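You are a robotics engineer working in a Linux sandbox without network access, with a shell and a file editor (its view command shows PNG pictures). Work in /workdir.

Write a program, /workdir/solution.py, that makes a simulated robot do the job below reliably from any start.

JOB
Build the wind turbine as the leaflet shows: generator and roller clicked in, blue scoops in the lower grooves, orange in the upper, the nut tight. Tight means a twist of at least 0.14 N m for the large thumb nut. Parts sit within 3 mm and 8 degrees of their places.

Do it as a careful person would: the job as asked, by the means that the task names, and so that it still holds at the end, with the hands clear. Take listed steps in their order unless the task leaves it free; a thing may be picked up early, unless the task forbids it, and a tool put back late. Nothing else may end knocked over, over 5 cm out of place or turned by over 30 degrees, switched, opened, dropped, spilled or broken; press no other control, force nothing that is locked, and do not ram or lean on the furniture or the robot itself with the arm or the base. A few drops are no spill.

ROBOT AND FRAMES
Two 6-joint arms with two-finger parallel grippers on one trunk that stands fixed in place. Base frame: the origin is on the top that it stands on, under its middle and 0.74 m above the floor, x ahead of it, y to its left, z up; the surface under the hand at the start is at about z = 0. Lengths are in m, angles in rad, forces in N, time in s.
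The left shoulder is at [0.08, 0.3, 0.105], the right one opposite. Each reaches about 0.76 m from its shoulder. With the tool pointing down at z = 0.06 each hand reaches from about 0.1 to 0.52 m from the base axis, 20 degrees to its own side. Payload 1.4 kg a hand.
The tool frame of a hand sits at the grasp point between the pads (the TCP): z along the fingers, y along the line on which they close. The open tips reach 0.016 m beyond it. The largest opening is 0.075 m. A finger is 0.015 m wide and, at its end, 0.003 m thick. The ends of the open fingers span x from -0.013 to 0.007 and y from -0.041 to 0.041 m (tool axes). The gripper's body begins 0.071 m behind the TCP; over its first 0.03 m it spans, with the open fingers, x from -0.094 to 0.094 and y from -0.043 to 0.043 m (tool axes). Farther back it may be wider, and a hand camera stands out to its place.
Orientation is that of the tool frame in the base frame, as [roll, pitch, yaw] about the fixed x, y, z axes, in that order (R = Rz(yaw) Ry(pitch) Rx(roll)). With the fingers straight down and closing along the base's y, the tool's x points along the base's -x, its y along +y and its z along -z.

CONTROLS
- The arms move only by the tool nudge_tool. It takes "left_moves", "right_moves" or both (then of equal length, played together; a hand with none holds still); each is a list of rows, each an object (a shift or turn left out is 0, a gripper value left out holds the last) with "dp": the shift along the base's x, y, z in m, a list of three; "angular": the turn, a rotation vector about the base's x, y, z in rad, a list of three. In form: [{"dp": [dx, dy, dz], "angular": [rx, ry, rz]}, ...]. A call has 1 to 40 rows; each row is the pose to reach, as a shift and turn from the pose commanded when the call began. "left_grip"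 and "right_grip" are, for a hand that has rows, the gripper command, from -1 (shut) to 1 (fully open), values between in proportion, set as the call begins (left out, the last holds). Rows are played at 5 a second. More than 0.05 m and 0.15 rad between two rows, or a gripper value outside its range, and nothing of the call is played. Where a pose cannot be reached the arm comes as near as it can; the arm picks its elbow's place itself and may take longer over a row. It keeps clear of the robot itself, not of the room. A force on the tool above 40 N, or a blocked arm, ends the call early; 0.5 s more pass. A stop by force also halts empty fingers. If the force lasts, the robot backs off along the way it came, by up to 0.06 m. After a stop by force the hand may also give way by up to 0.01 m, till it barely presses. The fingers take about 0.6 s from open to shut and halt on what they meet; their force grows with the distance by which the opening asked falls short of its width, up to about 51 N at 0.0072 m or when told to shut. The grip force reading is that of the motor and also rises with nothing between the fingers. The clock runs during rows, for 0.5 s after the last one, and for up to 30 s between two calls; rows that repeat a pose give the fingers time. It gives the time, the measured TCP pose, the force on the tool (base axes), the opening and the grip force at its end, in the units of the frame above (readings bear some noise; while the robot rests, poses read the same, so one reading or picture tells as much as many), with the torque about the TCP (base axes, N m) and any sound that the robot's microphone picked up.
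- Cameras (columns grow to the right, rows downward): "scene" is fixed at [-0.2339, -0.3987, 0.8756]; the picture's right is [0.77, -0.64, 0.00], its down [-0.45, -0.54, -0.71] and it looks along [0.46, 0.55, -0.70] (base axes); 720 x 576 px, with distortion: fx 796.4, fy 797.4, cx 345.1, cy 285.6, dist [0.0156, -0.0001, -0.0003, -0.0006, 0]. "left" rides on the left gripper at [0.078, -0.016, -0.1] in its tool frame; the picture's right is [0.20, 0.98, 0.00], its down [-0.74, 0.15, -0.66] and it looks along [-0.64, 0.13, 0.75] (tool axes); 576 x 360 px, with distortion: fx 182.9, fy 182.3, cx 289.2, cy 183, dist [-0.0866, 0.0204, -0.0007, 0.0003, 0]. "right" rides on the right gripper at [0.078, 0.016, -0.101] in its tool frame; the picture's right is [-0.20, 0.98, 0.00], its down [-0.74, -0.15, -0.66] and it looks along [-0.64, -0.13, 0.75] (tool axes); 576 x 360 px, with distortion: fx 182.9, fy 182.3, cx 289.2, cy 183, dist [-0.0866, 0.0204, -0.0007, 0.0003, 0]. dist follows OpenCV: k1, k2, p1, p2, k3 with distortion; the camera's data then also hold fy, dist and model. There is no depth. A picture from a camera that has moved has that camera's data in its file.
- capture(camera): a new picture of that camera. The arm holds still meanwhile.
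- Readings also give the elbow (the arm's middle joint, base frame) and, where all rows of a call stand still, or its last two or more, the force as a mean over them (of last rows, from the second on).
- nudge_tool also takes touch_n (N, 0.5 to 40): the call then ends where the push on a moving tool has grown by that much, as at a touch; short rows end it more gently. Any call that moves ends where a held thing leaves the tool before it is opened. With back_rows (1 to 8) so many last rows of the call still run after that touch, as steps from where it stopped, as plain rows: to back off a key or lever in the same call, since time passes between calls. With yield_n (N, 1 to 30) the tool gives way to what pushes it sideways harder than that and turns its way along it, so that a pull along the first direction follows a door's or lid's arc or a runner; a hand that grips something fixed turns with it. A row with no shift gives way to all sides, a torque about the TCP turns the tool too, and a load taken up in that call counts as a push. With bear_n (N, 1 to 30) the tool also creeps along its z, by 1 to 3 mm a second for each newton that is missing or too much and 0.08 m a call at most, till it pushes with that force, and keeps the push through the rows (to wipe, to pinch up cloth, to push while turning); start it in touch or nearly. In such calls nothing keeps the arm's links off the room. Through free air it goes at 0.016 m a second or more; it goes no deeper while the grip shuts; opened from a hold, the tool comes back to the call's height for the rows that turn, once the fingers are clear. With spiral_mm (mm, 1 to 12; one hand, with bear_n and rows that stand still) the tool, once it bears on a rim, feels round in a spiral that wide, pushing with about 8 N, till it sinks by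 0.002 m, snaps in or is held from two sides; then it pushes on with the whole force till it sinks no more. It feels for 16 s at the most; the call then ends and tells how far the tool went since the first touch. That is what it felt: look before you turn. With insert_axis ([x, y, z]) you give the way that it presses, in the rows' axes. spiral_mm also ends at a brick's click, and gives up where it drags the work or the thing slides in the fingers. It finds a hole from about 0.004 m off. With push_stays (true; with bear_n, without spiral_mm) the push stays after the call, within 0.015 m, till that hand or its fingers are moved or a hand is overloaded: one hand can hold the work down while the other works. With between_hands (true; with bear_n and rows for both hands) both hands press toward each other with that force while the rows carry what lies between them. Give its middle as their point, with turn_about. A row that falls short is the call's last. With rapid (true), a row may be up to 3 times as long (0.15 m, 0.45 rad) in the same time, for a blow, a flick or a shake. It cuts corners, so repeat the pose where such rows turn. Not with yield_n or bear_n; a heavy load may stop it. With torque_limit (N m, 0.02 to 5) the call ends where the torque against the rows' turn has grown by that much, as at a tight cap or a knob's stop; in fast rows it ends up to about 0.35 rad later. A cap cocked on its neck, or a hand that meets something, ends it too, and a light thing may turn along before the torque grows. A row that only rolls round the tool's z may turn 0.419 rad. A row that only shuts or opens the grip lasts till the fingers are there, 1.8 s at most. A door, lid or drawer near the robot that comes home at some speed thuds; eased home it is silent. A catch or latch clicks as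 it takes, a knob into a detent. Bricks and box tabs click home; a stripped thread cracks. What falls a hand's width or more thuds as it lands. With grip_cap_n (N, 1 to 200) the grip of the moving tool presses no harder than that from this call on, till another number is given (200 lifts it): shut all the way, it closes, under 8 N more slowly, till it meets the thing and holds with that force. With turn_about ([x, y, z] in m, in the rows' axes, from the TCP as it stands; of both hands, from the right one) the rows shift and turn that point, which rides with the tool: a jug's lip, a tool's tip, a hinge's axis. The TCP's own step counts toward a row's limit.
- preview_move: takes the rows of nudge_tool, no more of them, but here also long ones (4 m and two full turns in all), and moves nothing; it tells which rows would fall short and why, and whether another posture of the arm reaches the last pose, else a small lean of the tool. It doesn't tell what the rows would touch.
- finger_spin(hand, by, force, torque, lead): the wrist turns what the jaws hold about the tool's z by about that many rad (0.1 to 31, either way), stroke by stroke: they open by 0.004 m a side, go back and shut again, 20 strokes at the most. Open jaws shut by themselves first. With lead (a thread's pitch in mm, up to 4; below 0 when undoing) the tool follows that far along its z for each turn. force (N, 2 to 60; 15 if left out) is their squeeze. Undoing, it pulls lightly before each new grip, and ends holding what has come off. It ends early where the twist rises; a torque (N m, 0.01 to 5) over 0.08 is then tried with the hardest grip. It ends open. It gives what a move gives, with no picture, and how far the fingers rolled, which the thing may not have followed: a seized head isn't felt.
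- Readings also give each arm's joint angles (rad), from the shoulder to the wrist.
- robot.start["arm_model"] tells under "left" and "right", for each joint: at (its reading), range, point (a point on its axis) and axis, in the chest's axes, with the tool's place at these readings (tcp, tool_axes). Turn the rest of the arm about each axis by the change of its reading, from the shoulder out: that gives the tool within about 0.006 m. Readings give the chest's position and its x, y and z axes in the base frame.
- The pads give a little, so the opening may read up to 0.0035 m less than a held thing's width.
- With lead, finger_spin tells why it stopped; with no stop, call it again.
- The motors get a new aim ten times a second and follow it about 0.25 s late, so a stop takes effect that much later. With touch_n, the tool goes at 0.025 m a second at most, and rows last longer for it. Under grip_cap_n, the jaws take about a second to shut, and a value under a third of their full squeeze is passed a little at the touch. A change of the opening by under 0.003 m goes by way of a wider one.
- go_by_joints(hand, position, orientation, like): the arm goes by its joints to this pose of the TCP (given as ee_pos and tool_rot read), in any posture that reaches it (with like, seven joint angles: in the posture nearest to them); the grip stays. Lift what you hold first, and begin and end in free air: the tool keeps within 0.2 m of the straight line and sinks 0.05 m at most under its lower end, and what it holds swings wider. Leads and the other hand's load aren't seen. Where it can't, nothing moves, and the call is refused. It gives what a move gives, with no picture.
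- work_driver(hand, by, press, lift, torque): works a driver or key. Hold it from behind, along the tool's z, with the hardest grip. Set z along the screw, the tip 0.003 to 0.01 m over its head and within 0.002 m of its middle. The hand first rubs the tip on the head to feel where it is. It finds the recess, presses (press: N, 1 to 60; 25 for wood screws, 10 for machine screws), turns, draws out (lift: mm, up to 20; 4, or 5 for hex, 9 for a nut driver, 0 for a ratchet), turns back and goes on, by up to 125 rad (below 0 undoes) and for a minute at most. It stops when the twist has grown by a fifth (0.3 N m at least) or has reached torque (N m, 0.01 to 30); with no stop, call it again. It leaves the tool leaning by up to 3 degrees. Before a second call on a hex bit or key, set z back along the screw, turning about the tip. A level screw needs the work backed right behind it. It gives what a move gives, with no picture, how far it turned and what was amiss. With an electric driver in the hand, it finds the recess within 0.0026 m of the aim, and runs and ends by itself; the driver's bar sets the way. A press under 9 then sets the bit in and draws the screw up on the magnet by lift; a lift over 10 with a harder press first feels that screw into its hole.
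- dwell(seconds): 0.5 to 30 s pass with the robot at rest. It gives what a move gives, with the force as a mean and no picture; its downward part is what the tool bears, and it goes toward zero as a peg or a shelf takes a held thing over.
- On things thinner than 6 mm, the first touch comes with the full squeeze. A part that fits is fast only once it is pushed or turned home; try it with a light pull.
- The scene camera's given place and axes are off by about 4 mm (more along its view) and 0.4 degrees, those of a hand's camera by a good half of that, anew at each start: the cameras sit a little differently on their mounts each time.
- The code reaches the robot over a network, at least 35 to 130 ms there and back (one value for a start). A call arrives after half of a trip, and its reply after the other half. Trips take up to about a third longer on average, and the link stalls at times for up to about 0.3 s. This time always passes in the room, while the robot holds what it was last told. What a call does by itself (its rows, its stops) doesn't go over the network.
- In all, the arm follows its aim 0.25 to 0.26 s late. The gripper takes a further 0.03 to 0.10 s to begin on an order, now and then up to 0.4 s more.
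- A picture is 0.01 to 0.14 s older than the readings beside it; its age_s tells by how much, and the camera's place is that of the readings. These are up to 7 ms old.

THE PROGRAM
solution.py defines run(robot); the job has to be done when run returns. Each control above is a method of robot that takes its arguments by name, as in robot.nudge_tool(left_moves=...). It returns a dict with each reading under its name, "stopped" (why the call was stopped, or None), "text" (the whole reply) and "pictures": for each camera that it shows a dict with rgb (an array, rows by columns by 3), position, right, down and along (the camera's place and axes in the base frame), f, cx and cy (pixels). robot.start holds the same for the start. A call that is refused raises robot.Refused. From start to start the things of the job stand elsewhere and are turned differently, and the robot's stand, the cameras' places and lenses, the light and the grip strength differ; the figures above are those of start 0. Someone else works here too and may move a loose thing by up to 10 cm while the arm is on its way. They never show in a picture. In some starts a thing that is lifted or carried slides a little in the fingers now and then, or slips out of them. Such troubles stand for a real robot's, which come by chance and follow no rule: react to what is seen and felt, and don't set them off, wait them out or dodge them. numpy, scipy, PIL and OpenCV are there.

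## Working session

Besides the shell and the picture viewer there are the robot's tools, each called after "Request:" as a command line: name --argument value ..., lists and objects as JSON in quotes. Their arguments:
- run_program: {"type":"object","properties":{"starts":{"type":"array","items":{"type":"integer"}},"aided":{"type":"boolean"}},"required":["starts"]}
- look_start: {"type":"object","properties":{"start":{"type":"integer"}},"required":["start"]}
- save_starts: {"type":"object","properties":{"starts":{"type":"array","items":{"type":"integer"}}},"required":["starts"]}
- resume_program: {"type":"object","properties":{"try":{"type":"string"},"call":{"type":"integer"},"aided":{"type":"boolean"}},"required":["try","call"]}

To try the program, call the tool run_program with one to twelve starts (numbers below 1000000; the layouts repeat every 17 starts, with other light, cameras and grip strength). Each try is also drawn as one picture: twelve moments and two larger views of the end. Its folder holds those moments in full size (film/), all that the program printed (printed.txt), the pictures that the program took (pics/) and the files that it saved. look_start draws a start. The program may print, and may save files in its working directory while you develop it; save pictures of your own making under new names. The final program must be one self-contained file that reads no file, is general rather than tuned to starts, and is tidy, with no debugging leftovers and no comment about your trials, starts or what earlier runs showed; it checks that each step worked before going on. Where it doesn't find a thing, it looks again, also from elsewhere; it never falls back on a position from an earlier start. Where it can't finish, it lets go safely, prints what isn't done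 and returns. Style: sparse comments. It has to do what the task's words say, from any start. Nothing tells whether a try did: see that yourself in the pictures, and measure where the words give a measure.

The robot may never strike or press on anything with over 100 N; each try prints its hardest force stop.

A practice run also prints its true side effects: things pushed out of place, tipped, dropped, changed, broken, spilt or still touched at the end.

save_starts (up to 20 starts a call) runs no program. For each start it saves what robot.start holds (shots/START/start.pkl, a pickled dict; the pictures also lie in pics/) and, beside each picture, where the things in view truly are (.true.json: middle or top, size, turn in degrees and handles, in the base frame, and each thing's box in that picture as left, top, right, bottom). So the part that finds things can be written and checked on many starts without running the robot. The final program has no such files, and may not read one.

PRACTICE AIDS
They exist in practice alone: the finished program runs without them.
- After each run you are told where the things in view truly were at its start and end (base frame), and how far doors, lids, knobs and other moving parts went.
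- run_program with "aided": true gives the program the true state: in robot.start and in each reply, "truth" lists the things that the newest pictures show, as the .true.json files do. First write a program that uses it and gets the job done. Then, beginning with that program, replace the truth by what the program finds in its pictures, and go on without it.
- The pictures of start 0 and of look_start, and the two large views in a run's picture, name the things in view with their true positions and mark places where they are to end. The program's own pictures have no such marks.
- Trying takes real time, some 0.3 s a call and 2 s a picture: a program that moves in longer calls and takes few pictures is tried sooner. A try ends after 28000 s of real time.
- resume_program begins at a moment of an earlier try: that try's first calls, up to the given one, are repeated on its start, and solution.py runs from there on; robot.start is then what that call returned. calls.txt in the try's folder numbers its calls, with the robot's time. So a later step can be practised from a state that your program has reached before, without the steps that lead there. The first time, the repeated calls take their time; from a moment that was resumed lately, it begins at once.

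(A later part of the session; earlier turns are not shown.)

```bash
cd /workdir && cat dev/h_plan.py dev/x_dev.py tmp/tr.py tmp/sub.py; ls runs/041_start26; cat runs/041_start26/v.txt | head -100
```

```text
from g_cell import *


# --------------------------------------------------------- choosing grasps

# Width between the pads and height of the finger tips on the part (mm); squeeze (N); leans of the hand (degrees),
# the best first; and leans that are good enough to move the part on the table.
Hold = collections.namedtuple('Hold', 'width tip squeeze tilts spare_tilts')
HOLDS = {
    'generator': Hold(28, 12, 40, (0, 10, 20), (35, 50)),
    'roller': Hold(14, 2, 40, (10, 0, 20), (35, 50)),
    'bearing': Hold(22, 1, 25, (45, 40, 35), (25, 10, 0)),
    'wheel': Hold(56, 1.5, 25, (45, 40, 35), (25, 10, 0)),
    'plate': Hold(18, 43, 40, (37, 42, 20), (0, 55)),
    'blue': Hold(2, 42, 30, (30, 7, 40, 20, 0), ()),
    'orange': Hold(2, 42, 30, (30, 40, 20, 10, 0), ()),
    'disc': Hold(18, 4, 40, (22, 30, 38), (10, 0)),
    'nut': Hold(30, 2.5, 25, (25, 32, 40), (10, 0)),
}
PINCH = np.array([0, 0, 0.012])
Plan = collections.namedtuple('Plan', 'cost arm part grasp spot')


def grasp_pose(point, yaw, tilt):
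    """The tool's pose that has the lowest point of the finger tips at this point of a part."""
    R = hand_rotation(yaw, tilt)
    forward_by = min(7, 1 + tilt / DEG / 7)
    return Pose(point - R @ (forward_by, 0, 16) * MM + (7 - forward_by) * MM * np.sin(tilt) * UP, R)


def grasps(kind):
    """Ways to hold a part as (cost, the tool's pose in the part's frame)."""
    hold = HOLDS[kind]
    for rank, tilt in enumerate(np.array(hold.tilts + hold.spare_tilts) * DEG):
        if kind in SCOOPS:
            for arc, side in itertools.product(np.linspace(-45, 45, 7) * DEG, (-1, 1)):
                yaw = arc + side * np.pi / 2
                pinch = polar(arc, 15.4, hold.tip) + polar(yaw, 5.5 * tilt - 3.6)
                yield 0.3 * rank + arc ** 2, grasp_pose(pinch * MM, yaw, tilt)
        else:
            for yaw in np.arange(0, 120, 15) * DEG if kind == 'plate' else (0,):
                yield 0.5 * rank + 7 * (rank >= len(hold.tilts)), grasp_pose(hold.tip * MM * UP, yaw, tilt)


def seated(kind, grasp):
    """The grasp once the pads have shut: they tip a scoop's curved wall a little outward."""
    pinch = grasp(PINCH)
    tip = np.cross(unit(pinch * (1, 1, 0)), UP) * (2 * DEG if kind in SCOOPS else 0)
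    return Pose(pinch, rot_exp(tip)) @ Pose(-pinch) @ grasp


def turns(kind):
    """Turns about its axis that leave a part as it was."""
    yaws = (0,) if kind in SCOOPS else THIRDS if kind == 'plate' else np.arange(0, 360, 12) * DEG
    return [upright((0, 0, 0), yaw) for yaw in yaws]


def open_gap(kind):
    return min((HOLDS[kind].width + 16) * MM, WIDEST)


def release_gap(kind):
    return (HOLDS[kind].width + 8) * MM


def hover_height(kind):
    return SHAPES[kind].height + (12 - HOLDS[kind].tip) * MM


def effort(arm, poses, rises, obstacles, gap, slack=1.0):
    """How awkward each tool pose is, taken at each of these heights above it; infinite where it can't be taken."""
    postures = [[arm.tool.angles_for(pose.raised(dz)) for dz in rises] for pose in poses]
    room = np.array([min(map(arm.tool.room, column)) for column in postures])
    costs, within = np.full(len(poses), np.inf), np.flatnonzero(room > 0.04 * slack)
    if len(within):
        free = arm.clearance([q for i in within for q in postures[i]], obstacles, gap).reshape(len(within), -1).min(1)
        wrist = np.array([postures[i][0][4:] for i in within])
        costs[within] = 0.1 / room[within] + 8 * MM / np.clip(free, MM, 0.03) + 0.15 * norm(wrist) ** 2
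        costs[within] += np.where(free > 2.5 * MM * slack, [arm.dislike(poses[i]) for i in within], np.inf)
    return costs


def easiest(arm, places, holds, rises, obstacles, gap):
    """For each grasp, the least effort among these poses of the part, and the number of that pose."""
    costs = effort(arm, [place @ grasp for grasp in holds for place in places], rises, obstacles, gap).reshape(len(holds), -1)
    return costs.min(1), costs.argmin(1)


def free_spots(cell, kind, without, count=10):
    """Places on the table that have room for a part and lie well within the reach of the building arm."""
    root = arm_root(cell.arms[0].hand) * (1, 1, 0)
    spots = np.array([root + polar(a, r, 0.01) for a in np.arange(-80, 81, 5) * DEG for r in np.arange(0.22, 0.47, 0.03)])
    room = np.min([solid.distance(thing.world.local(spots)) for thing in cell.fixtures + cell.bounds + cell.things()
                   if thing is not without for solid in thing.shape.solids], axis=0) - SHAPES[kind].radius
    merit = np.where(room > 0.015, np.minimum(room, 0.06) - 0.1 * norm(spots - cell.base.world.p), -np.inf)
    chosen = []
    while len(chosen) < count and np.isfinite(merit.max()):
        chosen.append(spots[merit.argmax()] * (1, 1, 0))
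        merit[norm(spots - chosen[-1]) < 0.08] = -np.inf
    return chosen


def standing(kind, spots):
    """Different poses of a part on these spots."""
    span = 360 if kind in SCOOPS else 120 if kind == 'plate' else 1
    return [upright(spot, yaw) for spot in spots for yaw in np.arange(0, span, 30) * DEG]


def table_efforts(arm, part, poses, holds):
    """The least effort for each pose of a part on the table and each grasp, and the turn that goes with it."""
    kind, obstacles = part.kind, [thing for thing in arm.cell.obstacles() if thing is not part]
    results = [easiest(arm, [pose @ turn for turn in turns(kind)], holds, np.linspace(0, hover_height(kind), 3), obstacles, open_gap(kind))
               for pose in poses]
    return np.array([costs for costs, _ in results]), np.array([turn for _, turn in results])


def plan_fetch(cell, kind, holds, own_costs, fitting_costs):
    """The easiest way to get a part into the building hand: at once, or by way of a spot on the table."""
    builder, plans = cell.arms[0], []
    parts = [part for part in cell.loose if part.kind == kind]
    for part in parts:
        (costs,), (turn,) = table_efforts(builder, part, [part.world], holds)
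        best = np.argmin(costs + own_costs + fitting_costs)
        plans.append(Plan((costs + own_costs + fitting_costs)[best], builder, part, turns(kind)[turn[best]] @ holds[best], None))
    finals = np.argsort(own_costs + fitting_costs)[:2]
    for arm, detour in zip(cell.arms, (3, 6)):
        for part in parts:
            if min(plan.cost for plan in plans) < (own_costs + fitting_costs).min() + detour + 1.5:
                break
            (costs,), (turn,) = table_efforts(arm, part, [part.world], holds)
            firsts = [i for i in np.argsort(costs + 0.3 * np.minimum(own_costs, 2))[:3] if np.isfinite(costs[i])]
            poses = standing(kind, free_spots(cell, kind, part))
            if firsts and poses:
                onward = table_efforts(builder, part, poses, [holds[i] for i in finals])[0] + (own_costs + fitting_costs)[finals]
                totals = table_efforts(arm, part, poses, [holds[i] for i in firsts])[0] + costs[firsts]
                totals += (onward.min(1) + 2 * norm([pose.p - part.world.p for pose in poses]))[:, None]
                spot, first = np.unravel_index(totals.argmin(), totals.shape)
                best = firsts[first]
                plans.append(Plan(totals.min() + detour, arm, part, turns(kind)[turn[best]] @ holds[best], poses[spot]))
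    return min(plans, key=lambda plan: plan.cost)
import os
os.environ['OPENBLAS_NUM_THREADS']='1'
from x_util import *
import g_cell
from g_cell import *
LOG=[1]
class Tap:
    def __init__(s,robot,n=0): s.r=robot;s.start=robot.start;s.Refused=robot.Refused;s.n=n;s.t=robot.start.get('time',0);s.truth=robot.start.get('truth') or [];s.last=robot.start;LOG[0] and pickle.dump((n,robot.start),open('start.pkl','wb'))
    def __getattr__(s,name):
        if name.startswith('_') or name=='r': raise AttributeError(name)
        def call(**k):
            s.n+=1;r=getattr(s.r,name)(**k);s.t=r.get('time',s.t)
            if name=='capture': s.truth=(s.truth if s.prev=='capture' else [])+(r.get('truth') or [])
            else: s.last=r;s.truth=r.get('truth') or s.truth
            s.prev=name
            if LOG[0]:
                with open('log.pkl','ab') as f: pickle.dump((s.n,name,k,dict(r,pictures={c:{a:b for a,b in p.items() if a!='rgb'} for c,p in (r.get('pictures') or {}).items()})),f)
            extra=[l for l in r['text'].split('\n') if l and not l.startswith(('stops so far','time','left_','right_','chest','left joints','right joints'))] if name!='capture' else [l for l in r['text'].split('\n') if l.startswith('heard')]
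            if extra: print(f'  [{s.n} t{s.t}]',' | '.join(extra)[:300])
            return r
        return call
    prev=''
def err(cell,t):
    c=[x for x in cell.robot.truth if KIND.get(x['name'])==t.kind]
    if not c: return None
    mid=t.world((.009*(t.kind in SCOOPS),0,t.shape.height/2))
    x=min(c,key=lambda x:norm(mid-x['centre']))
    if norm(mid-x['centre'])>.03 and len(c)<KIT[t.kind]: return None
    e=list(((mid-x['centre'])*1000).round(1))
    if t.kind in('plate',)+SCOOPS: e.append(round(wrap(t.world.yaw-true_pose(x).yaw,2*np.pi/(3 if t.kind=='plate' else 1))/DEG,1))
    return '('+' '.join(f'{v:g}' for v in e)+(f' tilt {x["tilt"]}/{t.world.lean/DEG:.1f}' if x['tilt'] or t.world.lean>.01 else '')+')'
_update=Cell.update
VERBOSE=[0]
def update(self,views,reaches=(5,3,2)):
    t0=time.time();o,odd=_update(self,views,reaches);r=self.robot
    for v in views: cv2.imwrite(f'v{r.n:04d}_{"s" if v.node is self.scene_camera else "h"}.jpg',overlay(v,o,2)[...,::-1] if v.node is self.scene_camera else overlay(v,o,2)[::-1,::-1,::-1])
    if odd or VERBOSE[0]: print(f'  [{r.n} t{r.t}] look',matched(o),f'{time.time()-t0:.1f}s','ODD' if odd else '',*[f'{t.kind}{err(self,t)}' for t in odd])
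    return o,odd
Cell.update=update
_add=Cell.add_loose
def add_loose(self,part,view):
    _add(self,part,view);print(f'  [{self.robot.n}] found',part.kind,(part.world.p[:2]*1000).round(),err(self,part))
Cell.add_loose=add_loose
def save(job,tag):
    cell=getattr(job,'cell',job);r=cell.robot;cell.robot=None
    pickle.dump((job,r.n),open(f'state_{tag}.pkl','wb'));cell.robot=r;print(f'SAVED {tag} at call {r.n} t{r.t}')
def load(robot,path):
    job,n=pickle.load(open('/workdir/runs/'+path+'.pkl','rb'));cell=getattr(job,'cell',job);cell.robot=Tap(robot,n)
    SHAPES['other kit']=cell.bounds[-1].shape
    for t in cell.things()+cell.fixtures+cell.bounds: t.shape=SHAPES[t.kind]
    return job
def report(cell): print('errors',*[f'{t.kind}{err(cell,t)}' for t in cell.things()[1:]])
from i_job import *
def truth_of(cell,t):
    c=[x for x in cell.robot.truth if KIND.get(x['name'])==t.kind]
    mid=t.world((.009*(t.kind in SCOOPS),0,t.shape.height/2))
    return min(c,key=lambda x:norm(mid-x['centre'])) if c else None
def f1(v): return ' '.join(f'{x:.1f}'.replace('.0','') for x in v)
def gauge(cell):
    if not hasattr(cell,'true_shaft'):
        e=[t.world((.009*(t.kind in SCOOPS),0,t.shape.height/2))-x['centre'] for t in cell.loose for x in [truth_of(cell,t)] if x]
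        e=[v for v in e if norm(v)<.02]
        if len(e)<3: return np.zeros(3)
        cell.true_shaft=np.r_[np.round((cell.base.world.p-np.median(e,0)-(.045,.025,0))[:2]/.05)*.05+(.045,.025),0]
    return cell.base.world.p-cell.true_shaft
def tell(cell,t,tag=''):
    x=truth_of(cell,t);b=gauge(cell);mid=t.world((.009*(t.kind in SCOOPS),0,t.shape.height/2))
    print(f'[{cell.robot.n}]',tag,t.kind,'est',f1((t.world.p-cell.base.world.p)*1000),'lean',f1(t.world.R[:2,2]/DEG),*(('| err',f1((mid-b-x['centre'])*1e3),'| z',f1(np.array(x['foot_top_z'])*1000),'yaw',x['yaw'],'tilt',x['tilt']) if x else ()))
def note(self,tag):
    cell=self.cell;a=cell.arms[0];part=a.held or cell.fitted[-1]
    x=truth_of(cell,part);b=gauge(cell);mid=part.world((.009*(part.kind in SCOOPS),0,part.shape.height/2))
    print(f'[{cell.robot.n}]',part.kind,tag,'off',f1((part.world.p-self.seat.world.p)*1e3),*(('| err',f1((mid-b-x['centre'])*1e3),'| foot',round(x['foot_top_z'][0]*1e3),'tilt',x['tilt'],f'({part.world.lean/DEG:.1f})') if x else ()),'| F',f1(a.force))
import i_job,h_plan,f_arm,e_find
for m in (i_job,h_plan,g_cell,f_arm,e_find): m.debug=print;m.note=note
def devrun(robot,*a,**k):
    import contextlib,re
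    try:
        with open('v.txt','w') as f,contextlib.redirect_stdout(f): _devrun(robot,*a,**k)
    finally:
        L=open('v.txt').read().split('\n')
        print(*[l[:90] for l in L if re.match('Trying|STOP|CHECK|real|slid|The |askew -?([4-9]|[0-9][0-9]|3.[3-9])',l) or 'thud' in l or 'pop' in l or 'out of reach' in l or 'force' in l][-14:],sep='\n')
        print('tries',''.join(l.split()[1][0] for l in L if ' entered ' in l))
def _devrun(robot,state=None,upto=14):
    t0=time.time()
    if state: cell=load(robot,state)
    else:
        cell=Cell(Tap(robot));persist(cell,cell.explore,2);gauge(cell);save(cell,'s0')
    try:
        for k,step in list(enumerate(LEAFLET))[len(cell.fitted):upto]:
            persist(cell,Step(cell,*step).run);tell(cell,cell.fitted[-1],'done');save(cell,f's{k+1}')
    except (Setback,robot.Refused) as e: print('STOPPED',e);save(cell,'end')
    withdraw(cell);print('real',round(time.time()-t0),'clicks',cell.clicks)
AIDED=[1]
def load_hold(robot,path):
    cell,n,arm,part,grasp=pickle.load(open('/workdir/runs/'+path+'.pkl','rb'));cell.robot=Tap(robot,n);SHAPES['other kit']=cell.bounds[-1].shape
    for t in cell.things()+cell.fixtures+cell.bounds+[x for a in cell.arms for x in a.fingers+[a.palm]]: t.shape=SHAPES[t.kind]
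    take_over(arm,part,grasp);return cell

class Replay:
    class Refused(Exception): pass
    def __init__(s,run,after=0):
        import glob
        s.dir='/workdir/runs/'+run;LOG[0]=0;s.log=[];f=open(s.dir+'/log.pkl','rb');s.start=pickle.load(open(s.dir+'/start.pkl','rb'))[1]
        pics=(sorted((p for p in glob.glob(s.dir+'/pics/*.png') if '/000_' not in p),key=lambda p:int(p.split('/')[-1].split('_')[0])))
        while f.peek(1):
            n,name,k,r=pickle.load(f)
            s.log.append((n,name,k,r))
        for n,_,_,r in s.log[::-1]:
            for c,p in r['pictures'].items():
                if pics: p['file']=pics.pop();assert c in p['file'],(n,c,p['file'])
        s.by={e[0]:e for e in s.log};s.n=max(after,s.log[0][0]-1)
    def get(s,n):
        r=s.by[n][3]
        return dict(r,pictures={c:dict(p,rgb=cv2.imread(p['file'])[...,::-1]) for c,p in r['pictures'].items()})
    def __getattr__(s,name):
        if name.startswith('_'): raise AttributeError(name)
        def call(**k):
            s.n+=1
            if s.n not in s.by or s.by[s.n][1]!=name: raise EOFError(f'replay ends at {s.n} {name}')
            return s.get(s.n)
        return call
"""python3 tmp/tr.py run name n0 n1: truth of the named things above the table"""
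import pickle,sys,numpy as np
run,names,a,b=sys.argv[1],sys.argv[2].split(','),int(sys.argv[3]),int(sys.argv[4])
f=open('/workdir/runs/'+run+'/log.pkl','rb')
while f.peek(1):
    n,name,k,r=pickle.load(f)
    if a<=n<=b and name!='capture':
        g=[t for t in r.get('truth') or [] if any(x in t['name'] for x in names) and (t['centre'][2]>.04 or np.linalg.norm(np.subtract(t['centre'],r['left_ee_pos']))<.06)]
        print(n,name[:2],*(np.array(r['left_ee_pos'])*1e3).round(1),'F',*r['left_contact_force'],round(r['left_finger_gap']*1e3,1),*[f"| {t['name'][-5:]} {' '.join(str(round(v*1e3)) for v in t['centre'])} y{t['yaw']:.0f} t{t['tilt']}" for t in g])
def sub(f,a,b,n=1):
    f='/workdir/dev/'+f+'.py';s=open(f).read();assert a in s,(f,a);open(f,'w').write(s.replace(a,b,n))
calls.txt
film
film.png
log.pkl
pics
printed.txt
solution.py
start.pkl
v0738_h.jpg
v0760_h.jpg
v0760_s.jpg
v0762_h.jpg
v0785_h.jpg
v0785_s.jpg
v0788_h.jpgcat: runs/041_start26/v.txt: No such file or directory
```

```bash
cd /workdir && cat runs/041_start26/printed.txt | cut -c1-200 | head -50; python3 tmp/tr.py 041_start26 plate 736 830 | cut -c1-140
```

```text
askew 10.750239048584993 1.4917133370871891
   sink 3.0 -0.6 1.9 2.9 3.4 -0.2 3.0 3.0 2.9 3.7 3.0
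[752] orange trued off -0.3 -0.2 1 | err -0.3 -1.6 0.3 | foot 117 tilt 1 (0.1) | F 6.7 -2.2 3.7
[753] orange trued off -0.3 -0.2 1 | err -0.3 -1 0.3 | foot 116 tilt 2 (0.1) | F 3.6 0.6 1.9
[754] orange trued off -0.3 -0.2 1 | err 0.8 -0.5 0.3 | foot 117 tilt 2 (0.1) | F 4.8 -2.8 2.4
  [760 t931.4] look (767, 980) 1.6s ODD generator(3.2 -2.1 0.1)
let go orange False [-0.33  0.52  1.37 -0.4   0.54  0.28]
askew 3.4688726693585012 3.8533620493336604
  [762 t939.2] look (264, 372) 0.8s ODD blue(3.7 0.4 0.2 -2.5)
   sink 3.4 3.6 3.0 2.7 2.9 2.4 2.6 3.8 3.7 1.9 2.7 2.2 3.0 3.6
[779] orange trued off -0.6 -0.4 1.3 | err -3.7 -0.4 0.5 | foot 116 tilt 3 (0.8) | F 3.9 -1.2 3.9
  [785 t959.2] look (656, 811) 1.6s ODD generator(3.2 -2.1 0.1) blue(3.7 0.4 0.2 -2.5)
let go orange False [-0.31  0.42  1.36 -0.22  0.53 -1.37]
askew 7.25664792944766 4.667733695928071
   sink 3.2 4.1 3.4 3.3 3.6 2.8 3.1 3.4 2.7 2.4 2.5 2.9 2.7
[804] orange trued off -0.6 -0.2 0.9 | err -0.4 -0.7 0.2 | foot 116 tilt 2 (0.4) | F -3.7 6.1 -0.7
Traceback (most recent call last):
  File "solution.py", line 7, in run
    st.square_tier();tell(cell,part)
    ~~~~~~~~~~~~~~^^
  File "/workdir/dev/i_job.py", line 421, in square_tier
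    self.check()
    ~~~~~~~~~~^^
  File "/workdir/dev/i_job.py", line 387, in check
    arm.slide(arm.tool.world.raised(rise), 0.03)
    ~~~~~~~~~^^^^^^^^^^^^^^^^^^^^^^^^^^^^^^^^^^^
  File "/workdir/dev/f_arm.py", line 100, in slide
    goal, lag = inverse(self.hand, self.aim_for(pose)), np.clip(self.lag(), -1.6 * self.slack, 1.6 * self.slack)
                                   ~~~~~~~~~~~~^^^^^^
  File "/workdir/dev/f_arm.py", line 92, in aim_for
    raise Setback('a pose is out of reach')
f_arm.Setback: a pose is out of reach
737 nu 341.7 112.0 193.6 F -5.5 3.6 -4.7 9.7 | plate 345 75 142 y-160 t0 | plate 345 75 86 y-91 t0
739 nu 339.5 108.5 184.6 F 3.5 -0.7 3.1 9.7 | plate 345 75 142 y-160 t0 | plate 345 75 86 y-91 t0
740 go 339.8 109.7 183.5 F 5.5 -1.4 3.0 9.7 | plate 345 75 142 y-160 t0 | plate 345 75 86 y-91 t0
741 go 339.5 109.2 182.3 F -0.9 0.3 -0.6 9.7 | plate 345 75 142 y-160 t0 | plate 345 75 86 y-91 t0
742 go 339.4 109.1 182.3 F 1.2 -0.4 1.9 9.7 | plate 345 75 142 y-160 t0 | plate 345 75 86 y-91 t0
743 go 339.6 109.1 181.0 F 2.4 -1.0 2.9 9.7 | plate 345 75 142 y-160 t0 | plate 345 75 86 y-91 t0
744 go 339.1 110.4 178.6 F 5.3 -2.7 3.4 9.7 | plate 345 75 142 y-160 t0 | plate 345 75 86 y-91 t0
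745 go 339.5 109.8 178.7 F 1.0 -0.5 -0.2 9.7 | plate 345 75 142 y-160 t0 | plate 345 75 86 y-91 t0
746 go 339.8 109.8 177.6 F 3.7 -1.3 3.0 9.7 | plate 345 75 142 y-160 t0 | plate 345 75 86 y-91 t0
747 go 340.1 109.9 176.9 F 4.5 -2.0 3.0 9.7 | plate 345 75 142 y-160 t0 | plate 345 75 86 y-91 t0
748 go 340.3 109.8 176.5 F 3.9 -2.0 2.9 9.7 | plate 345 75 142 y-160 t0 | plate 345 75 86 y-91 t0
749 go 340.0 109.2 174.9 F 6.1 -2.8 3.7 9.7 | plate 345 75 142 y-160 t0 | plate 345 75 86 y-91 t0
750 go 339.9 110.1 173.4 F 5.5 -2.1 3.0 9.7 | plate 345 75 142 y-160 t0 | plate 345 75 86 y-91 t0
751 nu 340.3 110.3 173.2 F 5.1 -2.0 4.1 4.6 | plate 345 75 141 y-164 t0 | plate 345 75 86 y-91 t0
752 nu 336.9 110.0 173.7 F 6.7 -2.2 3.7 4.6 | plate 345 75 142 y-159 t0 | plate 345 75 86 y-91 t0
753 nu 334.8 108.6 172.7 F 3.6 0.6 1.9 4.6 | plate 345 75 141 y-157 t0 | plate 345 75 86 y-89 t0
754 nu 332.8 107.9 173.2 F 4.8 -2.8 2.4 4.6 | plate 345 75 141 y-152 t0 | plate 345 75 86 y-89 t0
755 nu 332.7 107.4 173.2 F -1.3 1.8 -0.1 4.6 | plate 345 75 142 y-152 t0 | plate 345 75 86 y-89 t0
756 nu 332.6 107.0 173.4 F -1.9 2.5 -2.6 9.1 | plate 345 75 141 y-152 t0 | plate 345 75 86 y-89 t0
757 nu 333.6 108.3 195.7 F -5.3 2.7 -4.5 9.1 | plate 345 75 142 y-152 t0 | plate 345 75 86 y-89 t0
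761 nu 336.3 107.8 189.2 F 3.9 -4.3 4.0 9.1 | plate 345 75 142 y-152 t0 | plate 345 75 86 y-89 t0
763 nu 336.7 105.4 185.6 F 4.6 -3.4 3.1 9.1 | plate 345 75 142 y-152 t0 | plate 345 75 86 y-89 t0
764 go 336.6 105.5 184.3 F 4.3 -2.9 3.4 9.1 | plate 345 75 142 y-152 t0 | plate 345 75 86 y-89 t0
765 go 336.6 105.2 183.5 F 5.0 -1.9 3.6 9.1 | plate 345 75 142 y-152 t0 | plate 345 75 86 y-89 t0
766 go 336.1 105.2 182.1 F 4.8 -2.7 3.0 9.1 | plate 345 75 142 y-152 t0 | plate 345 75 86 y-89 t0
767 go 336.4 105.1 181.4 F 4.5 -1.7 2.7 9.1 | plate 345 75 142 y-152 t0 | plate 345 75 86 y-89 t0
768 go 336.7 105.2 180.5 F 3.0 -2.9 2.9 9.1 | plate 345 75 142 y-152 t0 | plate 345 75 86 y-89 t0
769 go 337.1 105.2 179.1 F 3.5 -2.4 2.4 9.1 | plate 345 75 142 y-152 t0 | plate 345 75 86 y-89 t0
770 go 337.4 104.9 179.1 F 3.5 -2.2 2.6 9.1 | plate 345 75 142 y-152 t0 | plate 345 75 86 y-89 t0
771 go 335.8 104.7 177.3 F 5.4 -1.6 3.8 9.1 | plate 345 75 142 y-152 t0 | plate 345 75 86 y-89 t0
772 go 335.9 105.0 175.7 F 4.3 -2.0 3.7 9.1 | plate 345 75 142 y-152 t0 | plate 345 75 86 y-89 t0
773 go 336.5 104.8 175.6 F 2.0 -1.6 1.9 9.1 | plate 345 75 142 y-152 t0 | plate 345 75 86 y-89 t0
774 go 337.0 104.9 174.8 F 1.6 -0.7 2.7 9.1 | plate 345 75 142 y-152 t0 | plate 345 75 86 y-89 t0
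775 go 336.9 104.6 174.0 F 3.0 -1.8 2.2 9.1 | plate 345 75 142 y-152 t0 | plate 345 75 86 y-89 t0
776 go 336.8 104.4 173.1 F 4.0 -1.1 3.0 9.1 | plate 345 75 142 y-152 t0 | plate 345 75 86 y-89 t0
777 go 336.2 104.8 171.6 F 3.9 -1.9 3.6 9.1 | plate 345 75 142 y-152 t0 | plate 345 75 86 y-89 t0
778 nu 335.9 103.8 171.9 F 5.1 -0.6 3.4 4.3 | plate 345 75 141 y-160 t0 | plate 345 75 86 y-89 t0
779 nu 334.8 103.4 171.3 F 3.9 -1.2 3.9 4.3 | plate 345 75 142 y-158 t1 | plate 345 75 86 y-89 t0
780 nu 336.0 104.0 171.6 F 0.0 -0.3 1.1 4.4 | plate 345 75 141 y-158 t0 | plate 345 75 86 y-89 t0
781 nu 335.8 103.9 171.6 F 1.9 -1.1 1.3 10.4 | plate 345 75 141 y-156 t0 | plate 345 75 86 y-89 t0
782 nu 336.2 103.6 193.4 F -4.0 3.1 -4.5 10.4 | plate 345 75 142 y-156 t0 | plate 345 75 86 y-89 t0
786 nu 338.6 169.7 209.3 F -4.1 3.6 -4.6 10.4 | plate 345 75 142 y-156 t0 | plate 345 75 86 y-89 t0
787 nu 339.6 119.6 194.1 F -3.4 5.6 -3.3 10.4 | plate 345 75 142 y-156 t0 | plate 345 75 86 y-89 t0
789 nu 340.2 120.0 188.5 F 4.4 -5.5 3.0 10.4 | plate 345 75 142 y-156 t0 | plate 345 75 86 y-89 t0
790 go 339.1 118.5 187.8 F 3.6 -4.0 3.2 10.4 | plate 345 75 142 y-156 t0 | plate 345 75 86 y-89 t0
791 go 339.7 119.4 186.8 F 3.9 -5.8 4.1 10.4 | plate 345 75 142 y-156 t0 | plate 345 75 86 y-89 t0
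792 go 340.3 119.9 186.2 F 3.0 -5.9 3.4 10.4 | plate 345 75 142 y-156 t0 | plate 345 75 86 y-89 t0
793 go 339.9 119.9 185.3 F 3.7 -5.9 3.3 10.4 | plate 345 75 142 y-156 t0 | plate 345 75 86 y-89 t0
794 go 339.6 120.2 184.6 F 2.8 -5.2 3.6 10.4 | plate 345 75 142 y-156 t0 | plate 345 75 86 y-89 t0
795 go 340.3 120.3 182.6 F 2.9 -4.9 2.8 10.4 | plate 345 75 142 y-156 t0 | plate 345 75 86 y-89 t0
796 go 339.9 120.3 181.7 F 3.8 -4.5 3.1 10.4 | plate 345 75 142 y-156 t0 | plate 345 75 86 y-89 t0
797 go 339.7 120.1 180.9 F 4.0 -5.4 3.4 10.4 | plate 345 75 142 y-156 t0 | plate 345 75 86 y-89 t0
798 go 340.1 120.8 180.0 F 3.1 -5.2 2.7 10.4 | plate 345 75 142 y-156 t0 | plate 345 75 86 y-89 t0
799 go 340.3 120.1 179.8 F 1.0 -2.2 2.4 10.4 | plate 345 75 142 y-156 t0 | plate 345 75 86 y-89 t0
800 go 340.0 120.4 178.4 F 3.0 -5.4 2.5 10.4 | plate 345 75 142 y-156 t0 | plate 345 75 86 y-89 t0
801 go 339.8 120.1 177.5 F 2.8 -4.6 2.9 10.4 | plate 345 75 142 y-156 t0 | plate 345 75 86 y-89 t0
802 go 339.9 119.7 176.2 F 2.3 -3.1 2.7 10.4 | plate 345 75 142 y-156 t0 | plate 345 75 86 y-89 t0
803 nu 339.8 121.4 175.8 F -2.4 1.4 -0.7 4.6 | plate 345 75 142 y-156 t0 | plate 345 75 86 y-89 t0
804 nu 337.2 120.0 176.3 F -3.7 6.1 -0.7 4.6 | plate 345 75 141 y-153 t0 | plate 345 75 86 y-85 t0
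805 nu 336.8 119.8 176.5 F 1.1 0.6 1.2 4.8 | plate 346 75 141 y-153 t0 | plate 345 75 86 y-85 t0
806 nu 338.0 120.2 177.1 F 0.9 -1.4 2.1 9.6 | plate 345 75 142 y-153 t0 | plate 345 75 86 y-85 t0
```

```bash
cd /workdir && cat dev/a_core.py dev/b_shapes.py dev/d_body.py
```

```text
"""Builds the wind turbine kit in the order of its leaflet."""
import collections
import contextlib
import functools
import itertools

import cv2
import numpy as np
from scipy.sparse.csgraph import dijkstra
from scipy.spatial import ConvexHull
from scipy.spatial.distance import cdist
from scipy.spatial.transform import Rotation

debug = note = lambda *a: None
MM = 0.001
DEG = np.pi / 180
UP = np.array([0.0, 0.0, 1.0])


# ---------------------------------------------------------------- geometry

def rot_x(a):
    c, s = np.cos(a), np.sin(a)
    return np.array([[1, 0, 0], [0, c, -s], [0, s, c]])


def rot_y(a):
    c, s = np.cos(a), np.sin(a)
    return np.array([[c, 0, s], [0, 1, 0], [-s, 0, c]])


def rot_z(a):
    c, s = np.cos(a), np.sin(a)
    return np.array([[c, -s, 0], [s, c, 0], [0, 0, 1]])


def rot_exp(v):
    return cv2.Rodrigues(np.array(v, float))[0]


def rot_log(R):
    return Rotation.from_matrix(R).as_rotvec()


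def wrap(a, period=2 * np.pi):
    return (a + period / 2) % period - period / 2


def norm(v):
    return np.sqrt(np.sum(np.square(v), axis=-1))


def unit(v):
    return v / np.maximum(norm(v), 1e-12)[..., None]


def heading(v):
    return np.arctan2(v[1], v[0])


def polar(a, r=1.0, z=0.0):
    return np.stack(np.broadcast_arrays(r * np.cos(a), r * np.sin(a), z), -1)


class Pose:
    def __init__(self, p=(0, 0, 0), R=None):
        self.p = np.array(p, float)
        self.R = np.eye(3) if R is None else R

    def __matmul__(self, other):
        return Pose(self.p + self.R @ other.p, self.R @ other.R)

    def __call__(self, points):
        return np.asarray(points, float) @ self.R.T + self.p

    def inv(self):
        return Pose(-self.p @ self.R, self.R.T)

    def local(self, points):
        return (points - self.p) @ self.R

    def shifted(self, d):
        return Pose(self.p + d, self.R)

    def raised(self, dz):
        return self.shifted(dz * UP)

    def plus(self, step):
        """Shift by step[:3] and turn about the own origin by step[3:], both in outer axes."""
        return Pose(self.p + step[:3], rot_exp(step[3:]) @ self.R)

    def minus(self, other):
        return np.r_[self.p - other.p, rot_log(self.R @ other.R.T)]

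    @property
    def yaw(self):
        return heading(self.R[:, 0])

    @property
    def lean(self):
        return np.arccos(np.clip(self.R[2, 2], -1, 1))


def upright(p, yaw=0.0):
    return Pose(p, rot_z(yaw))


# -------------------------------------------------------------- kinematics

FINGERS_DOWN = np.diag([-1.0, 1.0, -1.0])
LINKS = np.array([[0.02, 0, 0], [0, 0, 0.264], [0.245, 0, 0.06], [0, 0, -0.074], [0, 0, 0], [-0.044, 0, -0.1663]])
JOINT_AXES = (2, 1, 1, 1, 0, 2)
JOINT_LOW = np.array([-2.58, -1.536, -1.536, -3.107, -1.536, -2.059])
JOINT_HIGH = np.array([2.58, 2.059, 1.483, -0.035, 1.536, 2.059])
SIDE = {'left': 1, 'right': -1}


def hand_rotation(yaw, tilt):
    """Pads upright, the camera looking along yaw, the fingers leaning that way by tilt."""
    return rot_z(yaw) @ rot_y(-tilt) @ FINGERS_DOWN


def arm_root(hand):
    return np.array([0.06, 0.3 * SIDE[hand], 0.105])


def forward(hand, q):
    """Tool pose, joint points and joint axes."""
    p, R = arm_root(hand), np.eye(3)
    points, axes = np.empty((6, 3)), np.empty((6, 3))
    for j, axis in enumerate(JOINT_AXES):
        points[j], axes[j] = p, R[:, axis]
        R = R @ (rot_x, rot_y, rot_z)[axis](q[j])
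        p = p + R @ LINKS[j]
    return Pose(p, R @ FINGERS_DOWN), points, axes


def inverse(hand, pose):
    """Joint angles with the elbow up, or None beyond reach. Limits are not applied."""
    R = pose.R @ FINGERS_DOWN
    wrist = pose.p - R @ LINKS[5] - arm_root(hand)
    q1 = heading(wrist)
    M = rot_z(-q1) @ R
    pitch, q5, q6 = np.arctan2(M[0, 2], M[2, 2]), -np.arcsin(np.clip(M[1, 2], -1, 1)), np.arctan2(M[1, 0], M[1, 1])
    r = np.hypot(wrist[0], wrist[1]) - LINKS[0, 0] - LINKS[3, 2] * np.sin(pitch)
    z = wrist[2] - LINKS[3, 2] * np.cos(pitch)
    upper, fore = norm(LINKS[1]), norm(LINKS[2])
    cosine = (r * r + z * z - upper ** 2 - fore ** 2) / (2 * upper * fore)
    if abs(cosine) >= 1:
        return None
    bend = np.arccos(cosine)
    q2 = np.arctan2(r, z) - np.arctan2(fore * np.sin(bend), upper + fore * cosine)
    q3 = bend - np.arctan2(LINKS[2, 0], LINKS[2, 2])
    return np.array([q1, q2, q3, pitch - q2 - q3, q5, q6])


def joint_room(q):
    """Least distance to a joint's end or to the outstretched elbow."""
    if q is None:
        return -1.0
    return min(np.min(q - JOINT_LOW), np.min(JOINT_HIGH - q), q[2] + 1.05)


def jacobian(hand, q, point=None):
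    pose, points, axes = forward(hand, q)
    return np.vstack([np.cross(axes, (pose.p if point is None else point) - points).T, axes.T])
from a_core import *


# ------------------------------------------------------------------ shapes

COLOURS = {
    'table': (140, 140, 140), 'pine': (52, 92, 70), 'green': (45, 120, 50), 'blue': (40, 70, 145),
    'orange': (180, 92, 35), 'yellow': (210, 172, 42), 'red': (150, 35, 30), 'black': (38, 38, 38),
    'white': (190, 190, 190), 'groove': (135, 135, 135), 'slate': (105, 122, 145), 'steel': (130, 130, 130),
    'brass': (140, 120, 70), 'hole': (45, 45, 45), 'void': (4, 4, 4), 'finger': (55, 55, 55),
    'print': (140, 140, 140), 'unknown': (100, 100, 100),
}
PAINT = {name: i for i, name in enumerate(COLOURS)}
OPPONENT = np.array([[1 / 3, 1 / 3, 1 / 3], [0.7071, -0.7071, 0], [0.4082, 0.4082, -0.8165]], np.float32)
SHADES = np.array(list(COLOURS.values())) @ OPPONENT.T


def spread(length, step, least):
    n = int(np.clip(length / step, least, 70))
    return (np.arange(n) + 0.5) / n


def straight(a, b, out, step):
    s = spread(norm(b - a), step, 1)[:, None]
    return a + s * (b - a), np.tile(unit(b - a), (len(s), 1)), np.tile(out, (len(s), 1))


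class Round:
    """Upright cylinder, tube or half tube (mm). Its edges: T top, B bottom, t and b inner, S sides, E ends."""

    def __init__(self, paint, radius, z0, z1, edges='', bore=0.0, at=(0, 0), facing=None):
        self.paint, self.edges, self.facing = PAINT[paint], edges, facing
        self.radius, self.bore, self.z0, self.z1 = radius * MM, bore * MM, z0 * MM, z1 * MM
        self.at = np.array([at[0], at[1], 0]) * MM
        self.corners = self.at + np.array([[-self.radius, -self.radius, self.z0], [self.radius, self.radius, self.z1]])

    def covers(self, x, y):
        return True if self.facing is None else x * np.cos(self.facing) + y * np.sin(self.facing) >= 0

    def distance(self, points):
        x, y, z = ((points - self.at) @ rot_z(self.facing or 0)).T
        if self.facing is None:
            side = np.hypot(x, y) - self.radius
        else:
            middle = (self.radius + self.bore) / 2
            side = np.where(x > 0, np.abs(np.hypot(x, y) - middle), np.hypot(x, np.abs(y) - middle))
            side = side - (self.radius - middle)
        over = np.maximum(z - self.z1, self.z0 - z)
        return np.hypot(np.maximum(side, 0), np.maximum(over, 0)) + np.minimum(np.maximum(side, over), 0)

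    def depth(self, eye, rays):
        ex, ey, ez = eye - self.at
        dx, dy, dz = rays.T
        a, b = dx * dx + dy * dy + 1e-12, ex * dx + ey * dy
        t = ((self.z1 if ez > self.z0 else self.z0) - ez) / (dz + 1e-12)
        x, y = ex + t * dx, ey + t * dy
        rr = x * x + y * y
        best = np.where((rr <= self.radius ** 2) & (rr >= self.bore ** 2) & (t > 0) & self.covers(x, y), t, np.inf)
        for r in (self.radius, self.bore) if self.bore else (self.radius,):
            disc = b * b - a * (ex * ex + ey * ey - r * r)
            root = np.sqrt(np.abs(disc))
            for sign in (-1, 1) if self.bore else (-1,):
                t = (sign * root - b) / a
                z = ez + t * dz
                hit = (disc > 0) & (t > 0) & (t < best) & (z >= self.z0) & (z <= self.z1)
                best = np.where(hit & self.covers(ex + t * dx, ey + t * dy), t, best)
        return best

    def arc(self, step):
        span = 2 * np.pi if self.facing is None else np.pi
        return (self.facing or 0) + span * (spread(self.radius * span, step, 10) - 0.5)

    def curves(self, eye, step):
        """Edges as (points, tangents, directions out of the solid)."""
        a = self.arc(step)
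        for key, r, z, out, up in (('T', self.radius, self.z1, 1, 1), ('B', self.radius, self.z0, 1, 0),
                                   ('t', self.bore, self.z1, -1, 1), ('b', self.bore, self.z0, -1, 0)):
            if key in self.edges and r > step / 2:
                yield self.at + polar(a, r, z), polar(a + np.pi / 2), polar(a, out, up)
        posts = []
        away = np.hypot(*(eye - self.at)[:2])
        if 'S' in self.edges and away > self.radius:
            for a in heading(eye - self.at) + np.arccos(self.radius / away) * np.array([-1, 1]):
                if self.covers(np.cos(a), np.sin(a)):
                    posts.append((polar(a, self.radius), polar(a)))
        if 'E' in self.edges:
            for a in self.facing + np.array([-np.pi, np.pi]) / 2:
                posts += [(polar(a, r), polar(a, out) - polar(self.facing))
                          for r, out in ((self.radius, 1), (self.bore, -1))]
        for foot, out in posts:
            yield straight(self.at + foot + self.z0 * UP, self.at + foot + self.z1 * UP, out, step)


class Block:
    """Convex solid given by its corners (mm); its edges are pairs of their numbers."""

    def __init__(self, paint, corners, edges=()):
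        self.paint, self.corners, self.edges = PAINT[paint], np.array(list(corners)) * MM, edges
        self.planes = np.unique(ConvexHull(self.corners).equations.round(7), axis=0)

    def distance(self, points):
        return (points @ self.planes[:, :3].T + self.planes[:, 3]).max(1)

    def depth(self, eye, rays):
        rate = rays @ self.planes[:, :3].T + 1e-12
        t = -(self.planes[:, :3] @ eye + self.planes[:, 3]) / rate
        enter, leave = np.where(rate < 0, t, -np.inf).max(1), np.where(rate > 0, t, np.inf).min(1)
        return np.where((enter < leave) & (enter > 0), enter, np.inf)

    def curves(self, eye, step):
        for i, j in self.edges:
            a, b = self.corners[i], self.corners[j]
            faces = np.abs(self.planes @ np.r_[(a + b) / 2, 1]) < 1e-6
            yield straight(a, b, self.planes[faces, :3].sum(0), step)


class Clutter(Block):
    """A region that is taken up by other things, except round the places where parts have stood."""

    def __init__(self, *sides):
        super().__init__('unknown', itertools.product(*sides))
        self.clearings = [np.zeros(2)]

    def distance(self, points):
        return np.maximum(super().distance(points), 0.05 - cdist(points[:, :2], self.clearings).min(1))


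class Balls:
    """Rough bulk of the robot's parts (m)."""
    paint = PAINT['unknown']

    def __init__(self, centres, radii):
        self.centres, self.radii = centres, radii
        self.corners = np.vstack([centres - radii[:, None], centres + radii[:, None]])

    def distance(self, points):
        return (cdist(points, self.centres) - self.radii).min(1)

    def depth(self, eye, rays):
        along = rays @ (self.centres - eye).T
        inside = along ** 2 - norm(self.centres - eye) ** 2 + self.radii ** 2
        return np.where((inside > 0) & (along > 0), along, np.inf).min(1)


def box(paint, xs, ys, zs, edges=()):
    return Block(paint, itertools.product(xs, ys, zs), edges)


class Shape:
    def __init__(self, *solids):
        self.solids = solids
        corners = np.vstack([s.corners for s in solids])
        self.middle = (corners.min(0) + corners.max(0)) / 2
        self.size = norm(corners.max(0) - self.middle)
        self.radius, self.height = corners[:, 0].max(), corners[:, 2].max()


DIM = dict(
    bx0=-54.3, bx1=84.3, by=49.4, bz=15.2, boss_r=8, boss_z=37, shaft_r=3.95, shaft_z=195, sock_x=35, sock_r=17, sock_b=14.5,
    sock_z=21, led_x=69.5, led_y=-34, led_r=2.4, led_z=27,
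    gen_r=13.6, gen_z=23.1, gen_foot=2, col_r=3.4, col_z=24.5, pin_r=1.2, pin_z=35,
    rol_r=6.7, rol_z=11.8, rol_h=1.7,
    bea_r=11, bea_z=8, seal_o=9.1, seal_i=6.3, bea_h=4.3,
    whe_r=27.9, whe_z=8.7, whe_y=25.1, whe_yz=8.9, whe_hub=9, whe_top=12.9, whe_h=4,
    pla_r=52, pla_z=2.9, hub_r=9, hub_z=56, pla_h=4, gro_c=30, gro_z=8.8, gro_o=18.8, gro_i=15.2,
    sco_r=17.9, sco_i=16.1, sco_z=52,
    dis_r=52, dis_z=2.4, dis_hub=9, dis_top=14, dis_h=3.9,
    nut_r=14.5, nut_z=15, nut_h=4.2, bz0=1.2, sco_0=.9, rol_0=1, whe_0=.7, pla_0=1.3, dis_0=1.4, nut_0=3,
    fin_z=14.0, fin_zb=14.4, fin_f=7, fin_b=-4.8, fin_t=2.3, fin_B=-29.5, fin_T=7.45, fin_F=7.2, fin_y=-0.25, fin_Y=0.25)
BOX_EDGES = [(i, i + bit) for i in range(8) for bit in (1, 2, 4) if not i & bit]
THIRDS = np.arange(3) * 2 * np.pi / 3


def make_shapes(D):
    d = type('D', (), D)
    def scoop(paint):
        return Shape(Round(paint, d.sco_r, d.sco_0, d.sco_z, 'TBtbSE', d.sco_i, facing=0))
    def finger(side):
        tip = [(d.fin_b, d.fin_y, d.fin_zb), (d.fin_b, d.fin_t, d.fin_zb), (d.fin_f, d.fin_y, d.fin_z), (d.fin_f, d.fin_t, d.fin_z),
               (d.fin_B, d.fin_Y, -15), (d.fin_B, d.fin_T, -15), (d.fin_F, d.fin_Y, -15), (d.fin_F, d.fin_T, -15)]
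        root = tip[4:] + [(x, y, z) for z in (-52, -72) for x in (-58, 7) for y in (2, 24)]
        return Shape(Block('finger', np.array(tip) * (1, side, 1), ((0, 4), (3, 7), (0, 2), (2, 3))),
                     Block('unknown', np.array(root) * (1, side, 1)))
    return {
        'base': Shape(box('pine', (d.bx0, d.bx1), (-d.by, d.by), (d.bz0, d.bz), BOX_EDGES), Round('pine', d.boss_r, d.bz, d.boss_z),
                      Round('steel', d.shaft_r, d.boss_z, d.shaft_z, 'S'), Round('steel', 3, d.shaft_z, 198),
                      Round('pine', d.sock_r, d.bz, d.sock_z, '', d.sock_b, (d.sock_x, 0)),
                      Round('red', d.led_r, d.bz, d.led_z, 'S', at=(d.led_x, d.led_y)), box('unknown', (-73, 103), (-11, 11), (0, 3))),
        'generator': Shape(Round('slate', d.gen_r, d.gen_foot, d.gen_z, 'TBS'), Round('black', d.gen_r - .1, 0, d.gen_foot),
                           Round('brass', d.col_r, d.gen_z, d.col_z, 'TB'), Round('steel', d.pin_r, d.col_z, d.pin_z)),
        'roller': Shape(Round('red', d.rol_r, d.rol_0, d.rol_z, 'TBS'), Round('hole', d.rol_h, 2, d.rol_z + .05, 'T')),
        'bearing': Shape(Round('steel', d.bea_r, 0, d.bea_z), Round('black', d.seal_o, 1, d.bea_z + .05, 'Tt', d.seal_i),
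                         Round('black', d.bea_h, 1, d.bea_z + .05)),
        'wheel': Shape(Round('black', d.whe_r, d.whe_0, d.whe_z, 'TBS'), Round('yellow', d.whe_y, 1, d.whe_yz, 'T'),
                       Round('yellow', d.whe_hub, 1, d.whe_top), Round('hole', d.whe_h, 1, d.whe_top + .05, 'T')),
        'plate': Shape(Round('white', d.pla_r, d.pla_0, d.pla_z, 'TB'), Round('white', d.hub_r, 0, d.hub_z, 'TS'),
                       Round('hole', d.pla_h, 1, d.hub_z + .05, 'T'),
                       *(Round('white', 20.5, 3, d.gro_z, '', 13.5, polar(a, d.gro_c), a + np.pi / 2) for a in THIRDS),
                       *(Round('groove', d.gro_o, 3, d.gro_z + .05, 'Tt', d.gro_i, polar(a, d.gro_c), a + np.pi / 2) for a in THIRDS)),
        'blue': scoop('blue'), 'orange': scoop('orange'),
        'disc': Shape(Round('green', d.dis_r, d.dis_0, d.dis_z, 'TB'), Round('green', d.dis_hub, 0, d.dis_top, 'TS'),
                      Round('hole', d.dis_h, 1, d.dis_top + .05, 'T')),
        'nut': Shape(Round('black', d.nut_r, d.nut_0, d.nut_z, 'TBS'), Round('black', 8, 0, d.nut_0),
                     Round('void', d.nut_h, 1, d.nut_z + .05, 'T')),
        'finger+': finger(1), 'finger-': finger(-1),
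    }


SHAPES = make_shapes(DIM)
SHAPES['palm'] = Shape(box('unknown', (-94, 8), (-45, 45), (-95, -64)), Round('unknown', 30, -220, -95, at=(-44, 0)))
SHAPES['leaflets'] = Shape(*(Block('print', [(x, *yz) for x in ends for yz in ((205, 0), (205, 8), (370, 260), (420, 260), (420, 0))])
                             for ends in ((-245, 245), (440, 900))))
SHAPES['wall'] = Shape(box('unknown', (-600, -490), (-600, 600), (0, 900)))
SHAPES['other kit'] = Shape(Clutter((345, 900), (-125, 190), (0, 56)))
SHAPES['trunk'] = Shape(Round('unknown', 53, 0, 30), Round('unknown', 42, 30, 60),
                        Balls(np.linspace((0, 0, 0.08), (-0.16, 0, 0.54), 20), np.full(20, 0.03)),
                        Balls(np.array([(-0.16, 0, 0.6), (-0.115, 0, 0.68)]), np.array([0.04, 0.06])),
                        *(Round('unknown', 45, 0, 80, at=(60, y)) for y in (-300, 300)),
                        *(box('unknown', (20, 100), (y - 103, y + 103), (0, 22)) for y in (-300, 300)))
SHAPES['trunk margin'] = Shape(Round('unknown', 65, 0, 42))
ROUND = ('generator', 'roller', 'bearing', 'wheel', 'disc', 'nut')
GROOVE = upright((0.030, 0, 0.003), np.pi / 2)
GROOVE_DEPTH = 0.006
from c_vision import *


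# ---------------------------------------------------------- the arm's body

def weight_torques(hand, q):
    tool, points, axes = forward(hand, q)
    masses = np.array([0, 1.24, 0.85, 0.46, 0.35, 0.65])
    centres = np.array([points[0], (points[1] + points[2]) / 2, (points[2] + points[3]) / 2,
                        (points[3] + 3 * points[4]) / 4 + 0.04 * axes[4], points[4] + 0.036 * tool.R[:, 2],
                        tool((-0.044, 0, -0.09))])
    return np.array([np.cross(masses[j:] @ (centres[j:] - points[j]), -9.81 * UP) @ axes[j] for j in range(6)])


class Tool(Node):
    """The true tool frame. Its errors: joint zeros, sag under weight, wander with posture, and the arm's seat."""
    SAG = np.array([0, 0.55, 0.45, 5.5, 8, 0]) * 1e-3
    PLAY = np.array([1.2, 0, 0, 2.5, 1.9, 1.0]) * 1e-3
    VARIANCE = np.square(1e-3 * np.array([15, 15, 15, 35, 35, 35, 0, 0.4, 0.4, 3.5, 6, 0,
                                          0.8, 0.6, 0.6, 1.5, 1.5, 1.5, 4, 4, 3, 8, 12, 0]))

    def __init__(self, hand, q):
        super().__init__(np.zeros(24))
        self.hand, self.q, self.trend = hand, q, np.zeros(6)
        self.follow(q)

    def follow(self, q):
        """Takes a new reading; gives the share of each error that outlasts the move."""
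        moved, self.q, self.torques = q - self.q, q, weight_torques(self.hand, q)
        self.trend = np.clip(self.trend + moved / 0.002, -1, 1)
        self.correct(self.state, 0)
        return np.repeat([1, 1, np.exp(-0.01 - norm(moved) / 0.5), 1], 6)

    def bend(self, torques):
        zeros, sag, wander, _ = self.state.reshape(4, 6)
        return zeros + (self.SAG + sag) * torques + wander + self.PLAY * np.clip(torques / 0.15 - self.trend, -1, 1)

    def correct(self, state, step):
        self.state = state + step
        root = Pose(arm_root(self.hand))
        self.seat = root.plus(self.state[18:]) @ root.inv()
        self.angles = self.q + self.bend(self.torques)
        pose, self.points, self.axes = forward(self.hand, self.angles)
        self.pose = self.seat @ pose

    @property
    def world(self):
        return self.pose

    def twists(self):
        joints = twists_about(self.seat(self.points), self.axes @ self.seat.R.T)
        return np.hstack([joints, joints * self.torques, joints, Node(Pose(arm_root(self.hand))).twists()])

    def angles_for(self, pose):
        return inverse(self.hand, self.seat.inv() @ pose)

    def pose_at(self, angles):
        return self.seat @ forward(self.hand, angles)[0]

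    def reading_at(self, angles):
        """The pose that is read when the joints truly stand at these angles."""
        return forward(self.hand, angles - self.bend(weight_torques(self.hand, angles - self.state[:6])))[0]

    def room(self, angles):
        return -1.0 if angles is None else min(joint_room(angles), joint_room(angles - self.state[:6]))


def link_balls(hand, q):
    """Balls that fill the arm from the shoulder to the gripper's motor."""
    tool, points, axes = forward(hand, q)
    crook = points[2] + 0.06 * rot_z(q[0]) @ rot_y(q[1] + q[2]) @ UP
    centres = np.vstack([np.linspace(points[1], points[2], 7), np.linspace(crook, points[3], 7), points[4],
                         points[4] + 0.055 * axes[4], (points[3] + points[4]) / 2 + 0.04 * axes[4],
                         tool((-0.044, 0, -0.12))])
    return centres, MM * np.array([55, 42, 38, 38, 38, 42, 55, 55, 40, 36, 36, 36, 40, 48, 40, 42, 42, 36])


@functools.lru_cache(maxsize=None)
def hand_balls(hand, gap_mm):
    """Balls that fill the camera, the palm and the fingers, in the tool's frame."""
    balls = [(87, -18 * SIDE[hand], -111, 19)]
    balls += [(x, -(6 + 0.14 * x) * SIDE[hand], -111, 6) for x in range(-8, 70, 8)]
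    balls += [(x, y, -84, 18) for x in (-80, -62, -44, -26, -9) for y in (-28, 0, 28)]
    balls += [(x, side * (gap_mm / 2 + 12), -63, 12) for x in (-84, -64, -44, -24, -5) for side in (1, -1)]
    for z, back, thick in ((14, -8, 3), (8, -12, 4), (2, -16, 5), (-5, -21, 6), (-14, -28, 8), (-25, -36, 12),
                           (-38, -45, 18), (-50, -56, 24)):
        balls += [(x, side * (gap_mm + thick) / 2, z, thick / 2)
                  for x in np.linspace(back + thick / 2, 7 - thick / 2, 4) for side in (1, -1)]
    balls = np.array(balls) * MM
    return balls[:, :3], balls[:, 3]


def camera_mount(hand):
    side = SIDE[hand]
    return camera_pose({'position': (0.0782, -0.0162 * side, -0.1007), 'right': (0.2031 * side, 0.9792, 0),
                        'down': (-0.7385, 0.1532 * side, -0.6566), 'along': (-0.643, 0.1333 * side, 0.7542)})
```

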